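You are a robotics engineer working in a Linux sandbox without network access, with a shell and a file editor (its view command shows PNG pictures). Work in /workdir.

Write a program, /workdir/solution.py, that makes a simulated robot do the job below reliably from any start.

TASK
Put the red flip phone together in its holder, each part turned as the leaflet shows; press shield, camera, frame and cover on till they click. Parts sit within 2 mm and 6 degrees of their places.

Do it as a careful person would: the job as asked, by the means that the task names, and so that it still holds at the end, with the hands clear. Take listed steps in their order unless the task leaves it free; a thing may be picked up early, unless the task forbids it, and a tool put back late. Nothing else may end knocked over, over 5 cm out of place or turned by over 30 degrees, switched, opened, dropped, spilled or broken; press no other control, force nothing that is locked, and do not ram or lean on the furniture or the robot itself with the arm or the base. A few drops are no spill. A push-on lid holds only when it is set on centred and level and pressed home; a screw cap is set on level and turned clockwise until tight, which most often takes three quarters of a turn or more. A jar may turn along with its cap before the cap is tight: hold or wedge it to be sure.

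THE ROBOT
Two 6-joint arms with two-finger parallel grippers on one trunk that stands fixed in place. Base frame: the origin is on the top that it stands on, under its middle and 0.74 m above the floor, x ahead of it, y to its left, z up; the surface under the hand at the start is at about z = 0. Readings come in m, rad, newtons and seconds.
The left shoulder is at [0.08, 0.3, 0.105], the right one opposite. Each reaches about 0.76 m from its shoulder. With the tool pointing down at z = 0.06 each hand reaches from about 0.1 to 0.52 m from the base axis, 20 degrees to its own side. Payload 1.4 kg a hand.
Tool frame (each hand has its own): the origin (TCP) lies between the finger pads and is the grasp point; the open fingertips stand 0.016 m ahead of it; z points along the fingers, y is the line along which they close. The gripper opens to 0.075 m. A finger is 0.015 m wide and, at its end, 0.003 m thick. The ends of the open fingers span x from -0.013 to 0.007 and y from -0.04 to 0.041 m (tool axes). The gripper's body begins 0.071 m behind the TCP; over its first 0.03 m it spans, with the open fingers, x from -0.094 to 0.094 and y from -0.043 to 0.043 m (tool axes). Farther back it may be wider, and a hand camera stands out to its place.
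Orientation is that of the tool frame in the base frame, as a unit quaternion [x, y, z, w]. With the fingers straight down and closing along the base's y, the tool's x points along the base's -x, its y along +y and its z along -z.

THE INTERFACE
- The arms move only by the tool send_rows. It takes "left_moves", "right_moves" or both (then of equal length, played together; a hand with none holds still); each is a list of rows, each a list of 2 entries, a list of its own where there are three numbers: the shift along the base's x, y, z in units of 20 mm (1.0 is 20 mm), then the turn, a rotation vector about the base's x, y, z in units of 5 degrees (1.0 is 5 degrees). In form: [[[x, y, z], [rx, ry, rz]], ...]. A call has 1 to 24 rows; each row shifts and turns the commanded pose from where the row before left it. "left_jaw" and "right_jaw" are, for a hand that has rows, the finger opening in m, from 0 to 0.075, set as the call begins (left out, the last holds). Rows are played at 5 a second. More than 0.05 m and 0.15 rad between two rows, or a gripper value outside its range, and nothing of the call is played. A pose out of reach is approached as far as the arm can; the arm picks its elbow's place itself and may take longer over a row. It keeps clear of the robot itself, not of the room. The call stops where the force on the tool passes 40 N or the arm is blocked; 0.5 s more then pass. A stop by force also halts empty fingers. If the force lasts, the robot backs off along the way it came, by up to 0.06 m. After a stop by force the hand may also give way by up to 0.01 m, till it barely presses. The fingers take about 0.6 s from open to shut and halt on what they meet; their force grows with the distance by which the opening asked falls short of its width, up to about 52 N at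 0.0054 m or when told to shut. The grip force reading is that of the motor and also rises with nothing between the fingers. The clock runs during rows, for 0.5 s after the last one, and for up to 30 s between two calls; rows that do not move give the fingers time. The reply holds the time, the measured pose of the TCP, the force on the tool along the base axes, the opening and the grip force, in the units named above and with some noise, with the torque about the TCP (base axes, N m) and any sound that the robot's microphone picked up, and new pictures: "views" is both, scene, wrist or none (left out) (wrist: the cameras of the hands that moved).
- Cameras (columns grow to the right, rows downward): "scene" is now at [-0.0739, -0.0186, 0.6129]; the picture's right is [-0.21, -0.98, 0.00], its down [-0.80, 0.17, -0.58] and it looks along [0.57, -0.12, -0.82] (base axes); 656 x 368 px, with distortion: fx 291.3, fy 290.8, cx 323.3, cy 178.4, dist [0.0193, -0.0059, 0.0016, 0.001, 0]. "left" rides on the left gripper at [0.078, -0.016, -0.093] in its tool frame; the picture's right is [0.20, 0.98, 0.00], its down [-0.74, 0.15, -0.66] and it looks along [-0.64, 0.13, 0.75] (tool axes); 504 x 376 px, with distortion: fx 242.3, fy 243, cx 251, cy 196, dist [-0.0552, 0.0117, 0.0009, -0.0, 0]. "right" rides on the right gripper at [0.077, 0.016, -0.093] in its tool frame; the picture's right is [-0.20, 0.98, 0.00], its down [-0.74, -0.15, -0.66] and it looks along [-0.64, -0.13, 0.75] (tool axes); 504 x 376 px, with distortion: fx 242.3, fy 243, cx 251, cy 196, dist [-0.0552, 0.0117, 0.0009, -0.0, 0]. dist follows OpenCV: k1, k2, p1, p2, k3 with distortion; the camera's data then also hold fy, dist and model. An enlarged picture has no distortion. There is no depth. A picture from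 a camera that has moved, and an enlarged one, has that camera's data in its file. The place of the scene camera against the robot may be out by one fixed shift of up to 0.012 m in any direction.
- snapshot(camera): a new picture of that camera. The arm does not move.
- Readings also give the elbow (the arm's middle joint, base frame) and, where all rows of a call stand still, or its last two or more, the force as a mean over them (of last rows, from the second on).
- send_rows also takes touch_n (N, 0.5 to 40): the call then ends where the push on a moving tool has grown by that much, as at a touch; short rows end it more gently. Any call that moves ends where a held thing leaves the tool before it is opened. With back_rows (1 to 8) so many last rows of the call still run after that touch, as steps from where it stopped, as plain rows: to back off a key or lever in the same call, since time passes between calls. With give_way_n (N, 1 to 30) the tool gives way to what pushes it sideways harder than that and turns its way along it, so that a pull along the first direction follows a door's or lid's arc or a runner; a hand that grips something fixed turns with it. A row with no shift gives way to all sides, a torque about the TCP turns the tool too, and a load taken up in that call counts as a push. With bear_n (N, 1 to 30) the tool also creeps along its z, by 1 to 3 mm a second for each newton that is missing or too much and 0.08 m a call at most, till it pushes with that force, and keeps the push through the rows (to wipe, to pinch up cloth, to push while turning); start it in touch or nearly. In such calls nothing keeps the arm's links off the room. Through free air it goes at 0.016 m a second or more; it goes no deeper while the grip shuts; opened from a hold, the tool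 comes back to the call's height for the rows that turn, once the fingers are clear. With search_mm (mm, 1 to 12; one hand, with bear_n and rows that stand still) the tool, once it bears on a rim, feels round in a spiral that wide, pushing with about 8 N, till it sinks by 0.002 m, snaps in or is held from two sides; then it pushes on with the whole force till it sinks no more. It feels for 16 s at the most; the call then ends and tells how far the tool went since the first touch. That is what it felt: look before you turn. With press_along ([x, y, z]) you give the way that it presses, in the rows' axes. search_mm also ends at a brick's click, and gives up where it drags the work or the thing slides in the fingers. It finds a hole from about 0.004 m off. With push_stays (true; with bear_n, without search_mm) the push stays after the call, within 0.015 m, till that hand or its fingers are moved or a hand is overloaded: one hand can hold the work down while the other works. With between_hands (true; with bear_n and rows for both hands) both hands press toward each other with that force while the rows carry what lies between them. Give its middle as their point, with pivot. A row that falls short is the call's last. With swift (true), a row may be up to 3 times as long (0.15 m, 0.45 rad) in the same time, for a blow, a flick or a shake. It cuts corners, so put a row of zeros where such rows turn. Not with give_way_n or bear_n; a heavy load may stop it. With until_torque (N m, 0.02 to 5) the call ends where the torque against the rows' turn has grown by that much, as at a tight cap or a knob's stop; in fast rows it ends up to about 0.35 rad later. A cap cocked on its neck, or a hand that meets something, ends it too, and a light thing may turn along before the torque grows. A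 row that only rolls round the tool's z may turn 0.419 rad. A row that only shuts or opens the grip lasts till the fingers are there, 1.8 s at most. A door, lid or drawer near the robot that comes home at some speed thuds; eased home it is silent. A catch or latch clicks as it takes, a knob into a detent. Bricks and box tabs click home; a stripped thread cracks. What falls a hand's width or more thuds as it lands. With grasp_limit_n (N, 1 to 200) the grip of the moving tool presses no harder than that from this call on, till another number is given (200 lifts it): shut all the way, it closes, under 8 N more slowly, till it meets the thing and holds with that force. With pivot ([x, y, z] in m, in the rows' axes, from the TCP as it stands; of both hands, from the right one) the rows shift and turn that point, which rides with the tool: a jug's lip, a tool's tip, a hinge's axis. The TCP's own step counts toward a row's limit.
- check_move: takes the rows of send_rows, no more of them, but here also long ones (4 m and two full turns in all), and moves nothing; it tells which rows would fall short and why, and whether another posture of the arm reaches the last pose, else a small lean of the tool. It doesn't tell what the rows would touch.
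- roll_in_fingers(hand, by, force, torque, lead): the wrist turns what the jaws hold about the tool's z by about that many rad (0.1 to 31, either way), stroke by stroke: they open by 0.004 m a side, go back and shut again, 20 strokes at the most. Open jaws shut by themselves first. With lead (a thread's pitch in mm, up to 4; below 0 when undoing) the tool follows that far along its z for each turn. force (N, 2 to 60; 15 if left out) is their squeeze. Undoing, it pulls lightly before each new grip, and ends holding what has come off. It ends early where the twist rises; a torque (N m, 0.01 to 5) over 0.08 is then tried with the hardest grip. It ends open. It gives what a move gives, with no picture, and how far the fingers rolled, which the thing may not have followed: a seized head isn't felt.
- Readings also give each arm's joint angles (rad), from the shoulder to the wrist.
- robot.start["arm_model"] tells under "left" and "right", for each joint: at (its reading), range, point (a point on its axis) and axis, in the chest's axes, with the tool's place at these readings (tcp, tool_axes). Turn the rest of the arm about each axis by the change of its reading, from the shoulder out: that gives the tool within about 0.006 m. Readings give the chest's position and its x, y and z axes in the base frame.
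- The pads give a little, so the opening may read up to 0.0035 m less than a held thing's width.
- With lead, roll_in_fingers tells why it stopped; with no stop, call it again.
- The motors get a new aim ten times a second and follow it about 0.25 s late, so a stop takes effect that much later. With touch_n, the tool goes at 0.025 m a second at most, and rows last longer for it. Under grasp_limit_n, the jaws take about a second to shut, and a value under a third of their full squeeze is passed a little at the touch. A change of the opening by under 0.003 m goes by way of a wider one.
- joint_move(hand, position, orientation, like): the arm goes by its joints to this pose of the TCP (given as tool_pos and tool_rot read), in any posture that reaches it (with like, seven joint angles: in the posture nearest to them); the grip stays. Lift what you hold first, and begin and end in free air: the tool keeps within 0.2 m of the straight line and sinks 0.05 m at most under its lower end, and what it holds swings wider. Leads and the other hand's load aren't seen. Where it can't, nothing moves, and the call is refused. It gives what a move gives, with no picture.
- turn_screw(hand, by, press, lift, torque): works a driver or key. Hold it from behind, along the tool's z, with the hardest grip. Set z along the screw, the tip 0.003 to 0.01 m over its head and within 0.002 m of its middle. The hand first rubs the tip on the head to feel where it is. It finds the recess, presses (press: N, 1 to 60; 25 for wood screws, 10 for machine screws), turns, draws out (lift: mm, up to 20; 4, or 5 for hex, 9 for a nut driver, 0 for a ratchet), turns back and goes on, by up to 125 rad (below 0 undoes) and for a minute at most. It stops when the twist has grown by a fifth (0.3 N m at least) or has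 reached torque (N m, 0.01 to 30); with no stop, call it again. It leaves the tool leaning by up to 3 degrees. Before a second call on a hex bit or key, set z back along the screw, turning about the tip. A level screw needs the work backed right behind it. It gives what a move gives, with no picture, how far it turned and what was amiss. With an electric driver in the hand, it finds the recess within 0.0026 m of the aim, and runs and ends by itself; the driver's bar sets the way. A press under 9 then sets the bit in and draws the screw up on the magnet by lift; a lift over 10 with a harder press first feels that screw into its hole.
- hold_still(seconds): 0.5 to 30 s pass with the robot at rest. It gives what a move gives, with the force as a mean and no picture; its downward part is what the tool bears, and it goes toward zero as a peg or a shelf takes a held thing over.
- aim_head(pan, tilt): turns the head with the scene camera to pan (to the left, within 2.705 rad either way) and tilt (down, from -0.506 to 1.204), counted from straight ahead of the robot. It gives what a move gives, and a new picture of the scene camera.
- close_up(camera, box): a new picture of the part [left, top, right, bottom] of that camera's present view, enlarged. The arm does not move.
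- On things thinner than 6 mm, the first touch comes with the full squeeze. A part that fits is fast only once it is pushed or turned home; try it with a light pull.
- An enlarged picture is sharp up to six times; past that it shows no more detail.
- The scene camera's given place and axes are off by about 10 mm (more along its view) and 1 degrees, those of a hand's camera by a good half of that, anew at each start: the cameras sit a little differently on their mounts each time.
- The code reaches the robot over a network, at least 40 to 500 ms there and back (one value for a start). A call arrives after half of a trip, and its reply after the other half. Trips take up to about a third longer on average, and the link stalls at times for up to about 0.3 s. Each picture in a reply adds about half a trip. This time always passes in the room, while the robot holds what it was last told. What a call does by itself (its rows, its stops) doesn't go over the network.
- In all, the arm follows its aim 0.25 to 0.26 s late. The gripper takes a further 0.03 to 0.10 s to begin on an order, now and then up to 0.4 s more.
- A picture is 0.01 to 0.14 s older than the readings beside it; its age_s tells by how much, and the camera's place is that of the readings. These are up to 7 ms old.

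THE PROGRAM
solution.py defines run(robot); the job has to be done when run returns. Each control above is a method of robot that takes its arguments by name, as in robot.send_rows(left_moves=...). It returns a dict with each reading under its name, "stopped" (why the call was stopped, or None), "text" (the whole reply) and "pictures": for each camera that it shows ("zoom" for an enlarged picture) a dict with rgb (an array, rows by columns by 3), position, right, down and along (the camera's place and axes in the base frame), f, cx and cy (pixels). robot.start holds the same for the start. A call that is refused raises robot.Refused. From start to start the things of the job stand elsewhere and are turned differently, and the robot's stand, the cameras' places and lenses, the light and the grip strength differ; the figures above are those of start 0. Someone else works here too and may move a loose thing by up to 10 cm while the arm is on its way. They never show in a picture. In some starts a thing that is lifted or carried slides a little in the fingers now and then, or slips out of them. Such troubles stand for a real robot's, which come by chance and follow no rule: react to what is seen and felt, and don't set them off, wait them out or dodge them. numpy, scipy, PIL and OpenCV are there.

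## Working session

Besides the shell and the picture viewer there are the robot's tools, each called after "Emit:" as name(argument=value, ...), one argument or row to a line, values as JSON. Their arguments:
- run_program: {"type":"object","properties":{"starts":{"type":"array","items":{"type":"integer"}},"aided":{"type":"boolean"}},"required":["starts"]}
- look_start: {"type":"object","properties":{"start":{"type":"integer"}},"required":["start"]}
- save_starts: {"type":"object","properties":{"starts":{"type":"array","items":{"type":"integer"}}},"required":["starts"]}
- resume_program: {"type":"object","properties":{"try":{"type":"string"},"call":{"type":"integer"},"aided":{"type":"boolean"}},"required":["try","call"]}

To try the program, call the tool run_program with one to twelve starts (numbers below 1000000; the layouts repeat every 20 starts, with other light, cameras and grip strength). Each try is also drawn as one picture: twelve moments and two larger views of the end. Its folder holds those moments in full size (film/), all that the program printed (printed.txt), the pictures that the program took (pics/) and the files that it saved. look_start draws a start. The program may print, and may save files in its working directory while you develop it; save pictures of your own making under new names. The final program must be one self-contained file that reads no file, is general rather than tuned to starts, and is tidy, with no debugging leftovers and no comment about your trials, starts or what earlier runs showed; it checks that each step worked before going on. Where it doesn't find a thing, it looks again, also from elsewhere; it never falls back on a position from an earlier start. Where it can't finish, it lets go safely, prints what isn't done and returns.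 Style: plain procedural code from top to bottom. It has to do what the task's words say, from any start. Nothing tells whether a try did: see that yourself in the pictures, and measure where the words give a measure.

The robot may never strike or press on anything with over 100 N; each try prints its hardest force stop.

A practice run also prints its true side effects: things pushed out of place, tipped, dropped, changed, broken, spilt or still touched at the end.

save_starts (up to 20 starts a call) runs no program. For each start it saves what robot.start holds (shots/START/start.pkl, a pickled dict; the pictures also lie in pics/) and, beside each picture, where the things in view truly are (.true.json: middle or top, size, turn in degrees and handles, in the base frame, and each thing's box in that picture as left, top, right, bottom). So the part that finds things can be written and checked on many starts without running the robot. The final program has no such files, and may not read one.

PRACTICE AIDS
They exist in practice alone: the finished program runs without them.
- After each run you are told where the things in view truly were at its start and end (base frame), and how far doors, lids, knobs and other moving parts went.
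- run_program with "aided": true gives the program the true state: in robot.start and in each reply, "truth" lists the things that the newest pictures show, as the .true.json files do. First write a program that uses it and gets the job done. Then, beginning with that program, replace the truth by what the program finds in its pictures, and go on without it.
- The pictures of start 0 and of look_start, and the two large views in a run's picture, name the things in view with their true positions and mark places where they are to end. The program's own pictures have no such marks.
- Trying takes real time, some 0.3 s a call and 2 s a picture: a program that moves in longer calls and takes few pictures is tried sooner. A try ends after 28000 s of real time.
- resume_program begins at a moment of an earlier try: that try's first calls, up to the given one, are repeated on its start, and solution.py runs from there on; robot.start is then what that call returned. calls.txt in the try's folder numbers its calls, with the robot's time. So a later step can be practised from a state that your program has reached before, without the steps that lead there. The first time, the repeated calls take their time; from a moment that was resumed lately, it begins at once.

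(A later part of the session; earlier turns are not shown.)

```bash
cd /workdir && cat src/30_models.py src/40_vision.py
```

```text
def holder_shape():
    bracket = np.vstack([
        wall((58.5, 15.45), (58.5, 31.5), 10, 16.9, DARK), wall((58.5, 31.5), (42.4, 31.5), 10, 16.9, DARK),
        wall((42.4, 31.5), (42.4, 28.5), 10, 16.9, DARK), wall((55.5, 15.45), (58.5, 15.45), 10, 16.9, DARK),
        line((42.4, 26.5), (52.5, 26.5), 10, DARK, NEAR, 1), line((53.5, 25.5), (53.5, 15.45), 10, DARK, NEAR, 1)])
    steel = (0.7, 0, -0.7)
    plate = block(rectangle(0.2, 0, 134, 83, 3.9), 5.85, 9.65, steel, 2.5)
    tab = block(rectangle(0, 50, 23.4, 27.7), 1.95, 2.65, steel)
    return make_thing((117, 63, 22), [
        mirrored(mirrored(bracket, 0), 1),
        wall((-58.45, 7.9), (-58.45, -7.9), 10, 17.1, YELLOW),
        mirrored(wall((-55.45, 7.9), (-58.45, 7.9), 10, 17.1, YELLOW), 1),
        plate[np.abs(plate[:, 0]) > 17], mirrored(tab[tab[:, 1] > 47], 1)],
        [solid for x in (-1, 1) for y in (-1, 1)
         for solid in (box(50.45 * x, 29 * y, 16.1, 5, 16.9), box(56 * x, 23.5 * y, 5, 16, 16.9))])


def housing_shape():
    dull, bright = (-1, 0, 0), (1, 0, 0)
    pocket, inner, outer = rectangle(-14, 0, 67, 43), rectangle(0, 0, 101.1, 47, 2), rectangle(0, 0, 103.5, 49.65, 2)
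    body = rectangle(0, 0, 106, 52, 4)
    sides = np.vstack([block(body, 7.1, 11.6, RED), outline(body, 0, BLACK, NEAR)])
    return make_thing((106, 52, 13), [
        sides[(sides[:, 0] > -50) | (np.abs(sides[:, 1]) > 11) | (sides[:, 9] == FAR)],
        *[outline(rectangle(-41.55 + 11.01 * i, 13.13 * j, 9.29, 11.32), 10, dull, step=2.5)
          for i in range(4) for j in (-1, 0, 1)],
        outline(rectangle(8.05, 0, 17.92, 37.56), 10, dull), outline(rectangle(44.1, 0, 5.17, 14.16), 11.58, (0, 1, 0)),
        outline(pocket, 11.5, dull, FAR, 3), outline(pocket, 10, bright, FAR, 3),
        outline(inner, 12.95, dull, FAR, 3), outline(inner, 11.5, bright, FAR, 3),
        outline(outer, 12.95, bright, NEAR, 3), outline(outer, 11.4, dull, NEAR, 3)],
        [box(0, 0, 106, 52, 10), box(56, 0, 6, 30, 13), box(-51.15, 0, 1.2, 49, 12.95), box(51.15, 0, 1.2, 49, 12.95),
         box(0, -24.15, 103, 1.3, 12.95), box(0, 24.15, 103, 1.3, 12.95)])


def mat_shape():
    return make_thing((66, 42, 3.7), [
        outline(rectangle(0, 0, 65.75, 41.85, 1), 3.55, (0, 0, 1), FAR),
        *[circle(-27.42 + 11.02 * i, 13.19 * j, 2.1, 3.7, DARK) for i in range(4) for j in (-1, 0, 1)],
        circle(22, 0, 8.29, 3.7, DARK, count=32), circle(22, 0, 3.41, 3.7, LIGHT),
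        mirrored(outline(rectangle(22.18, 15.45, 7.77, 6.23), 3.7, DARK), 1)], [box(0, 0, 65.7, 41.8, 3.55)])


def board_shape():
    plate = rectangle(-6, 0, 11.7, 29.5)
    return make_thing((100, 46, 3), [
        outline(rectangle(0, 0, 100, 46, 2), 1, BLUE), block(rectangle(-31, 0, 28.4, 17.95), 1, 3.1, WARM),
        outline(plate, 2.9, WARM, FAR), outline(plate, 1, (0.5, 0, -0.8), NEAR),
        block(rectangle(22, 6, 16, 20), 1, 2.4, BLACK), outline(rectangle(40, -13, 14.5, 14.5), 3, (1, 0, 0))],
        [box(0, 0, 100, 46, 1)])


def shield_shape():
    can = rectangle(0, 0, 18.55, 22.55)
    return make_thing((19, 23, 3), [
        outline(can, 2.94, YELLOW, FAR, 0.8), outline(can, 0, YELLOW, NEAR, 2),
        *[circle(5 * i, 7 * j, 0.56, 3.18, DARK, count=8) for i in (-1, 1) for j in (-1, 0, 1)]],
        [box(0, 0, 18.5, 22.5, 2.94)])


def camera_shape():
    return make_thing((11, 11, 6), [
        block(rectangle(0, 0, 10.81, 10.81), 0, 4.24, DARK, 0.8),
        circle(0, 0, 2.39, 5.8, LIGHT, count=36), circle(0, 0, 1.48, 5.8, DARK, count=28)],
        [box(0, 0, 10.8, 10.8, 4.24)])


def sim_shape():
    card = np.array([[12.6, 7.6], [-12.6, 7.6], [-12.6, -7.6], [9.5, -7.6], [12.6, -4.45]])
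    return make_thing((25, 15, 0.8), [
        outline(card, 0.8, LIGHT, step=1), outline(rectangle(-8.39, 0, 6.94, 14.04), 0.8, GREEN, step=0.7)])


def frame_shape():
    window = (0, 0.3, 0.8)
    return make_thing((106, 52, 9), [
        outline(rectangle(0, 0, 106, 52, 3.5), 0, BLACK, NEAR), outline(rectangle(0, 0, 106.7, 51.7, 3.5), 7.1, BLACK, FAR),
        outline(rectangle(14.02, 0, 9.23, 30.3), 9.27, LIGHT),
        *[mirrored(circle(x, 21.09, 1.26, 9.22, WARM), 1) for x in (14.02, -47.04)],
        block(rectangle(-20.05, 0, 50.6, 35.04), 8.82, 5.41, window), block(rectangle(39.95, -13, 14.2, 14.2), 9.25, 4.53, window),
        circle(35.03, 9.57, 10.49, 9.04, DARK, FAR, 32), circle(35.03, 9.57, 10.49, 5.02, LIGHT, FAR, 32)],
        [box(0, -21.8, 106, 8.4, 6.7), box(0, 21.8, 106, 8.4, 6.7), box(-49.8, 0, 6.4, 52, 6.7),
         box(50.2, 0, 5.6, 52, 6.7), box(15, 0, 19, 49, 9)])


def ringer_shape():
    return make_thing((20, 20, 4), [
        circle(0, 0, 8.23, 4, DARK, count=48), circle(0, 0, 3.67, 4, (1, 0, -1), count=32),
        circle(0, 0, 10.08, 3.7, DARK, FAR, 24)], [box(0, 0, 15, 15, 3.7)])


def battery_shape():
    return make_thing((50, 34, 5.7), [
        block(rectangle(0, 0, 50, 34, 1), 0.47, 5.48, (0.8, -0.1, -0.8)),
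        outline(rectangle(21.6, 0, 5.27, 32.56), 5.7, (0, 0, 1))], [box(0, 0, 50, 34, 5.48)])


def cover_shape():
    return make_thing((106, 52, 4), [
        outline(rectangle(0, 0, 106, 52, 3.8), 3.6, RED), circle(40.13, -12.96, 3.84, 4, (-1, 0.6, 0.3), NEAR, 24),
        *[outline(rectangle(35.17 + 2.54 * k, 9.61, 1.02, (14, 13.1, 8.1)[abs(k)]), 4, (-1, 0, 0))
          for k in range(-2, 3)]], [box(0, 0, 106, 52, 3.6)])


def rest_shape(length, width):
    return make_thing((length, width, 13), [block(rectangle(0, 0, length, width, 5.6), 2.57, 3.64, WARM, 2)])


SHAPES = {"holder": holder_shape(), "wide rest": rest_shape(120.2, 222.4), "narrow rest": rest_shape(60, 240),
          "housing": housing_shape(), "key mat": mat_shape(), "board": board_shape(), "shield": shield_shape(),
          "camera": camera_shape(), "sim": sim_shape(), "frame": frame_shape(), "ringer": ringer_shape(),
          "battery": battery_shape(), "cover": cover_shape()}

# Where along its rest a part is laid out.
RESTS = {"wide rest": {"key mat": -80.2, "board": 0, "cover": 84.3},
         "narrow rest": {"shield": 103.9, "camera": 55.5, "sim": 10.3, "ringer": -39.9, "battery": -99.2}}
REST_HEIGHT = 13


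def fingertip_shape():
    """The left fingertip's outline as its camera sees it: x toward the tip, y out from the pad."""
    tone = (-0.2, -0.4, -0.6)
    corners = [(-0.11, 1.15), (0, 1.5), (-0.04, 2), (-0.19, 2.45), (-0.6, 2.95), (-1.1, 3.22), (-3, 3.8)]
    edges = np.vstack([line(a, b, 0, tone, step=0.15) for a, b in zip(corners, corners[1:])])
    edges[:, 2] = np.interp(edges[:, 0], [-3, -1.1, -0.6], [3.13, 0.39, 0])
    return np.vstack([edges, line((-0.48, 0.2), (-0.48, 0.75), 0, tone, step=0.15),
                      line((-3, 0), (-0.7, 0), 0, tone, step=0.25)])


# Sections through a finger in the hand's axes: height, x from, x to, thickness.
FINGER = [(1.7, -0.8, 11, 3.2), (41, -10, 19, 7), (82, -19, 37, 21)]


# ---------------------------------------------------------------- finding things in pictures


def as_view(picture):
    """An enlarged (undistorted) picture, ready for measuring."""
    camera = np.eye(4)
    axes = np.array([picture["right"], picture["down"], picture["along"]]).T
    camera[:3, :3] = Rotation.from_matrix(axes).as_matrix()
    camera[:3, 3] = np.array(picture["position"]) * 1000
    image = picture["rgb"].astype(np.float32)
    return {"image": cv2.GaussianBlur(image, (0, 0), 0.7), "camera": camera, "f": picture["f"],
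            "centre": np.array([picture["cx"], picture["cy"]]), "hidden": np.zeros(image.shape[:2], np.uint8)}


def pixels(view, points):
    """Pixels of points that are given in the camera's axes."""
    return view["f"] * points[..., :2] / np.maximum(points[..., 2:], 1.0) + view["centre"]


def sample(image, uv):
    uv = uv.astype(np.float32)
    return cv2.remap(image, uv[..., 0], uv[..., 1], cv2.INTER_LINEAR, borderMode=cv2.BORDER_REPLICATE)


def hide(view, points, margin):
    """Marks what lies behind a convex body (corners in the camera's axes) as not to be measured."""
    hull = cv2.convexHull(np.clip(pixels(view, points), -9000, 9000).astype(np.int32))
    cv2.fillConvexPoly(view["hidden"], hull, 1)
    cv2.polylines(view["hidden"], [hull], True, 1, int(2 * margin * view["f"] / points[:, 2].max()) + 3)


def behind_boxes(points, eye, boxes):
    """Which points are hidden from the eye by a box (x0, y0, z0, x1, y1, z1)."""
    ray = (eye - points + 1e-9)[:, None]
    a, b = (boxes[:, :3] - points[:, None]) / ray, (boxes[:, 3:] - points[:, None]) / ray
    enter, leave = np.minimum(a, b).max(2), np.maximum(a, b).min(2)
    return (leave > np.maximum(enter, 0) + 1e-3).any(1)


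def facing(thing, eye):
    edges = thing["edges"]
    ray = eye - edges[:, :3]
    toward = np.sum(ray * edges[:, 3:6], 1) / np.linalg.norm(ray, axis=1)
    edges = edges[toward * edges[:, 9] >= 0]
    return edges[~behind_boxes(edges[:, :3], eye, thing["boxes"])]


def visible(view, thing, T):
    """The edge points of a thing at pose T that a view shows."""
    M = inv(view["camera"]) @ T
    edges = facing(thing, inv(M)[:3, 3])
    uv = np.round(pixels(view, apply(M, edges[:, :3]))).astype(int)
    rows, columns = view["hidden"].shape
    inside = (uv >= 4).all(1) & (uv[:, 0] < columns - 4) & (uv[:, 1] < rows - 4)
    return edges[inside][view["hidden"][uv[inside, 1], uv[inside, 0]] == 0]


def match_edges(view, edges, T, reach):
    """Seeks each edge point across its edge. Gives pixel, normal, whether found and pixels per mm."""
    M = inv(view["camera"]) @ T
    points = apply(M, edges[:, :3])
    uv = pixels(view, points)
    along = pixels(view, points + 0.1 * np.cross([0, 0, 1], edges[:, 3:6]) @ M[:3, :3].T) - uv
    normal = along[:, ::-1] * [-1, 1] / np.linalg.norm(along, axis=1, keepdims=True)
    scale = view["f"] / points[:, 2]
    radius = np.maximum(reach * scale, 2.5)
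    steps = np.arange(-int(radius.max()) - 3, int(radius.max()) + 4)
    strip = uv[:, None] + steps[None, :, None] * normal[:, None]
    beside = (normal[:, ::-1] * [-1, 1])[:, None]
    colours = sum(sample(view["image"], strip + k * beside) for k in (-1.2, 0, 1.2)) / 3
    tone = np.einsum("nsc,nc->ns", colours, edges[:, 6:9])
    slope = (tone[:, :-2] - tone[:, 2:]) / 2
    before, here, after = slope[:, :-2], slope[:, 1:-1], slope[:, 2:]
    away = steps[None, 2:-2] / radius[:, None]
    peak = (here >= before) & (here > after) & (here > 1.6) & (np.abs(away) <= 1)
    best = np.argmax(np.where(peak, here * np.exp(-away ** 2), 0), 1)
    at = np.arange(len(edges)), best
    bend = np.minimum(before[at] - 2 * here[at] + after[at], -1e-6)
    offset = steps[2:-2][best] + np.clip(0.5 * (before[at] - after[at]) / bend, -0.5, 0.5)
    return uv + offset[:, None] * normal, normal, peak[at], scale


def edge_errors(view, edges, T, found, normal):
    """Distances in pixels from the found edges, and their slopes by a twist of the thing."""
    M = inv(view["camera"]) @ T
    points = apply(M, edges[:, :3])
    error = np.sum((found - pixels(view, points)) * normal, 1)
    slope = np.c_[normal, -np.sum(normal * points[:, :2], 1) / points[:, 2]] * view["f"] / points[:, 2:]
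    slope = slope @ M[:3, :3]
    return error, np.c_[slope, np.cross(edges[:, :3], slope)]


def slid(edges, slides):
    """Edge points with each layer of a pile slid by its own small (x, y, turn)."""
    x, y, turn = slides[edges[:, 10].astype(int)].T if len(slides) else (0, 0, 0)
    return np.c_[edges[:, 0] + x - turn * edges[:, 1], edges[:, 1] + y + turn * edges[:, 0], edges[:, 2:]]


def fit(views, thing, guess, deviation, reach=2.0):
    """Fits a thing's pose to the edges in the views, from a guess with the given deviation.

    Gives the pose, the share of its visible edge points that agree, and how far its layers have slid.
    """
    T, share, slides = guess, 0.0, np.zeros((len(thing["play"]), 3))
    prior = np.diag(1 / np.r_[deviation, np.outer(thing["play"], [1, 1, 0.025]).ravel()] ** 2)
    for reach in [r for r in (6, 4, 3, 2, 1.4, 1, 0.7, 0.5, 0.35, 0.3) if r <= reach]:
        shown = [(view, visible(view, thing, T)) for view in views]
        matches = [(view, edges, *match_edges(view, slid(edges, slides), T, reach)) for view, edges in shown if len(edges)]
        if sum(len(m[1]) for m in matches) < 12:
            return T, 0.0, slides
        layer = np.concatenate([m[1][:, 10:11] for m in matches])
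        found = np.concatenate([m[4] for m in matches])
        scale = np.concatenate([m[5] for m in matches])
        limit = np.maximum(reach * scale, 1.6)
        noise = np.hypot(0.5, 0.12 * scale) * max(1.0, reach / 0.5)
        for narrow in (1.5, 1.0, 0.7, 0.7):
            parts = [edge_errors(view, slid(edges, slides), T, uv, normal) for view, edges, uv, normal, _, _ in matches]
            error, slope = np.concatenate([p[0] for p in parts]), np.vstack([p[1] for p in parts])
            slope = np.hstack([slope] + [slope[:, [0, 1, 5]] * (layer == k) for k in range(len(slides))])
            weight = found * np.maximum(1 - (error / (narrow * limit)) ** 2, 0) ** 2 / noise ** 2
            pull = slope.T @ (weight * error) - prior @ np.r_[to_twist(inv(guess) @ T), slides.ravel()]
            change = np.linalg.solve(slope.T @ (slope * weight[:, None]) + prior, pull)
            T, slides = T @ from_twist(change[:6]), slides + change[6:].reshape(-1, 3)
        share = np.mean(found & (np.abs(error) < np.maximum(0.2 * scale, 1.0)))
    return T, share, slides


def search(view, thing, guess, reach, turns, cell, count=1):
    """Slides and turns a thing in its own plane around a guess. Gives the best (score, pose) pairs."""
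    M = inv(view["camera"]) @ guess
    eye = inv(M)[:3, 3]
    height = np.median(thing["edges"][:, 2])
    border = int(np.linalg.norm(thing["edges"][:, :2], axis=1).max() / cell) + int(20 / cell)
    nx, ny = (np.broadcast_to(reach, 2) / cell).astype(int)
    xs, ys = np.arange(-nx - border, nx + border + 1) * cell, np.arange(-ny - border, ny + border + 1) * cell
    uv = pixels(view, apply(M, np.stack(np.broadcast_arrays(xs[:, None], ys[None], height), -1)))
    blur = max(0.4 * cell * view["f"] / np.linalg.norm(eye), 0.3)
    top = cv2.GaussianBlur(sample(cv2.GaussianBlur(view["image"], (0, 0), blur), uv), (0, 0), 0.7)
    rows, columns = view["hidden"].shape
    shown = (uv > 0).all(2) & (uv[..., 0] < columns) & (uv[..., 1] < rows) & (sample(view["hidden"], uv) == 0)
    slopes, answers = {}, {}

    def answer(tone, direction):
        if tone not in slopes:
            gx, gy = np.gradient(top @ np.float32(tone))
            size = np.hypot(gx, gy) + 1e-3
            slopes[tone] = gx / size, gy / size, size ** 2 / (size ** 2 + 9)
        if (tone, direction) not in answers:
            gx, gy, strength = slopes[tone]
            agree = -(gx * float(np.cos(direction * np.pi / 12)) + gy * float(np.sin(direction * np.pi / 12)))
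            answers[tone, direction] = np.where(shown, 50 * strength * np.maximum(agree, 0) ** 4, 12).astype(np.int16)
        return answers[tone, direction]

    best = np.zeros((2 * nx + 1, 2 * ny + 1))
    best_turn = np.zeros_like(best)
    for turn in turns:
        edges = moved(facing(thing, apply(pose(yaw=-turn), eye)), pose(yaw=turn))
        edges = edges[np.linspace(0, len(edges) - 1, min(len(edges), 160)).astype(int)]
        flat = eye[:2] + (edges[:, :2] - eye[:2]) * (height - eye[2]) / (edges[:, 2:3] - eye[2])
        cells = np.clip(np.round(flat / cell).astype(int) + border, 0, 2 * border)
        directions = np.round(np.arctan2(edges[:, 4], edges[:, 3]) * 12 / np.pi).astype(int) % 24
        total = np.zeros(best.shape, np.int16)
        for (i, j), tone, direction in zip(cells, edges[:, 6:9], directions):
            total += answer(tuple(tone), direction)[i:i + 2 * nx + 1, j:j + 2 * ny + 1]
        score = total / (50 * len(edges))
        best_turn[score > best] = turn
        best = np.maximum(best, score)
    results, gap = [], int(2.5 / cell) + 2
    for _ in range(count):
        i, j = np.unravel_index(np.argmax(best), best.shape)
        results.append((best[i, j], guess @ pose((i - nx) * cell, (j - ny) * cell, 0, best_turn[i, j])))
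        best[max(i - gap, 0):i + gap + 1, max(j - gap, 0):j + gap + 1] = 0
    return results
```

```bash
cd /workdir && ls; ls runs 2>/dev/null | tail -15; cat dev/part.sh; cat dev/show.py; cat dev/grips.py; cat dev/e10.py; cat dev/t10.py; cat dev/e9.py
```

```text
__pycache__
build.sh
dev
final.sh
mont.py
pics
runs
shots
solution.py
src
start0
tmp
036_start84
036_start86
036_start87
037_start103
037_start104
037_start90
037_start91
037_start92
037_start93
037_start94
037_start95
037_start96
037_start97
037_start98
037_start99
#!/bin/sh
# part.sh run previous-part [max lines]
awk -v p="== done $2" 'f{print} f&&/== done/{exit} index($0,p){f=1}' /workdir/runs/$1/out.txt | sed -E 's/([0-9]\.[0-9])[0-9]/\1/g' | cut -c1-100
from lib import *
# show.py run scale call call ...
F=fits(sys.argv[1]); best={}
for f in F:
    if f['call'] not in best or f['share']>best[f['call']]['share']: best[f['call']]=f
fshow([best[min(best,key=lambda c:abs(c-int(a)))] for a in sys.argv[3:]],k=float(sys.argv[2]))
import sys,glob,re,numpy as np
R={}
for d in sorted(glob.glob('/workdir/runs/%s_*'%sys.argv[1]),key=lambda d:int(d.split('start')[-1])):
    L=open(d+'/out.txt').read().split('\n'); names=['hou','key','boa','shi','cam','sim','fra','rin','bat','cov']; k=0
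    num=lambda l:[float(x) for x in re.findall(r'-?\d+\.\d+',l)]
    for i,l in enumerate(L):
        if '== done' in l: k+=1
        if ' shut ' in l and 'PRINT' not in l:
            s=num(l); r=[m for m in L[i+1:i+3] if ' raw ' in m]; h=[m for m in L[i+1:i+4] if ' held ' in m and 'thing' not in m]
            t='%s %3s %4s w%.1f shut x%.1f y%.1f z%.1f p%.0f dz%.1f %s'%(names[k],d.split('start')[-1],l.split()[0],s[0],*s[1:4],s[5],s[7],l.split()[-2])
            if r: r=num(r[0]); t+=' | raw %.2f dx%.1f y%.1f dz%.1f r%.1f dp%.1f'%(r[0],r[1]-s[1],r[2],r[3]-s[3],r[4]-s[4],r[5]-s[5])
            if h: t+=' | z%.1f'%num(h[0])[3]
            R.setdefault(k,[]).append(t)
for k in sorted(R):
    if len(sys.argv)<3 or R[k][0][:3] in sys.argv[2:]: print('\n'.join(R[k]))
def run(robot):
    robot=Rec(robot)
    try:
        job=make_job(robot); arm=job['arms'][1]; find_fingertips(arm); look_around(job,STANCES[0])
        name='sim'; thing=SHAPES[name]; width=15
        grasp=choose_grasp([arm],name,[job['places'][name]])[1]
        guess=job['places'][name]
        travel(arm, at_height(flat(guess) @ grasp, CARRY-15), opening=width+18)
        T,ground=recognise(job,arm,name,guess); job['places'][name]=T; bias=np.zeros(3)
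        ground=dict(ground,edges=ground['edges'][ground['edges'][:,10]!=3])
        def measure(tag,before):
            T=job['places'][name]; view=look(arm,thing,T,7)
            S,share,_=track([view],thing,T,spread(2,1,10,6))
            note(tag,arm['opening'],inv(T)@S,robot.last['right_finger_force']); note('  move',share,step_between(before,arm['hand']))
            return S
        for cycle in range(36):
            v=0
            steer(job, arm, name, ground, pose(y=1.8*(cycle>0),z=0.6) @ grasp, [1.5, 1.2, 0.8, 0.9, 1, 1.5], bias)
            before=arm['hand']
            try: send(arm, [STILL] * 5, width - 2, grasp_limit_n=2)
            except Mishap as e: print('stop',arm['opening'])
            note('TEST%d'%v,arm['opening'],STILL,0); note('  move',0,STILL)
            S=measure('THEN',before)
            if not 14<arm['opening']<16:
                send(arm,[STILL]*3,width+18); settle(arm,upward(3)); job['places'][name]=see_lying(arm,name,job['places'][name],ground)
                S=measure('AFTER',before); print('after',FITS[-1]['share'],six(inv(job['places'][name])@S))
                if FITS[-1]['share']<0.6: break
                continue
            send(arm, [STILL] * 2, width - 5, grasp_limit_n=6); S=measure('SECOND',before)
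            held=inv(arm['hand'])@S
            for k in range(5):
                e=apply(job['places'][name],[0,1.8,0.6])-(arm['hand']@held)[:3,3]
                if k and np.abs(e[:2]).max()<0.8: break
                if k: correct(arm,np.r_[e,0,0,0])
                else: settle(arm,np.r_[e+[0,0,-4],0,0,0])
                job['places'][name]=see_lying(arm,name,job['places'][name],ground)
            send(arm,[STILL]*3,width+18); settle(arm,upward(3)); job['places'][name]=see_lying(arm,name,job['places'][name],ground)
    except Exception: traceback.print_exc(file=OUT)
    save()
import glob,re,sys,numpy as np
num=lambda l:[float(x) for x in re.findall(r'-?\d+\.\d+',l)]
for d in sorted(glob.glob('/workdir/runs/%s_*'%sys.argv[1])):
    L=open(d+'/out.txt').read().split('\n'); R={}
    for i,l in enumerate(L):
        if 'PRINT' in l or 'Mishap' in l: print(l[:100])
        if 'TEST' in l and 'THEN' in L[i+2]:
            p,a,t,b=num(L[i-1]),num(L[i+1]),num(L[i+2]),num(L[i+3]); z=p[0]-p[3]
            R.setdefault(l.split()[1],[]).append('%.1f r%.0f w%.1f F%.0f'%(z+a[3]+b[3]-t[3],t[4],t[0],t[7]))
    for k in sorted(R): print(d[-2:],k,' | '.join(R[k]))
_run,_fit_part,_make_job,_prepare=run,fit_part,make_job,prepare
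def fit_part(job,name):
    if name in job['seated'] or LAST in job['seated']: return
    TAG[0]=name; _fit_part(job,name); tr(job['robot'],name); save()
def make_job(robot): return _make_job(robot) if STATES is None else undump(robot)
def prepare(job):
    if STATES is None: _prepare(job)
def run(robot):
    try: _run(Rec(robot))
    except Exception: print('FAILED by exception in',TAG[0]); traceback.print_exc(file=OUT)
    save()
```

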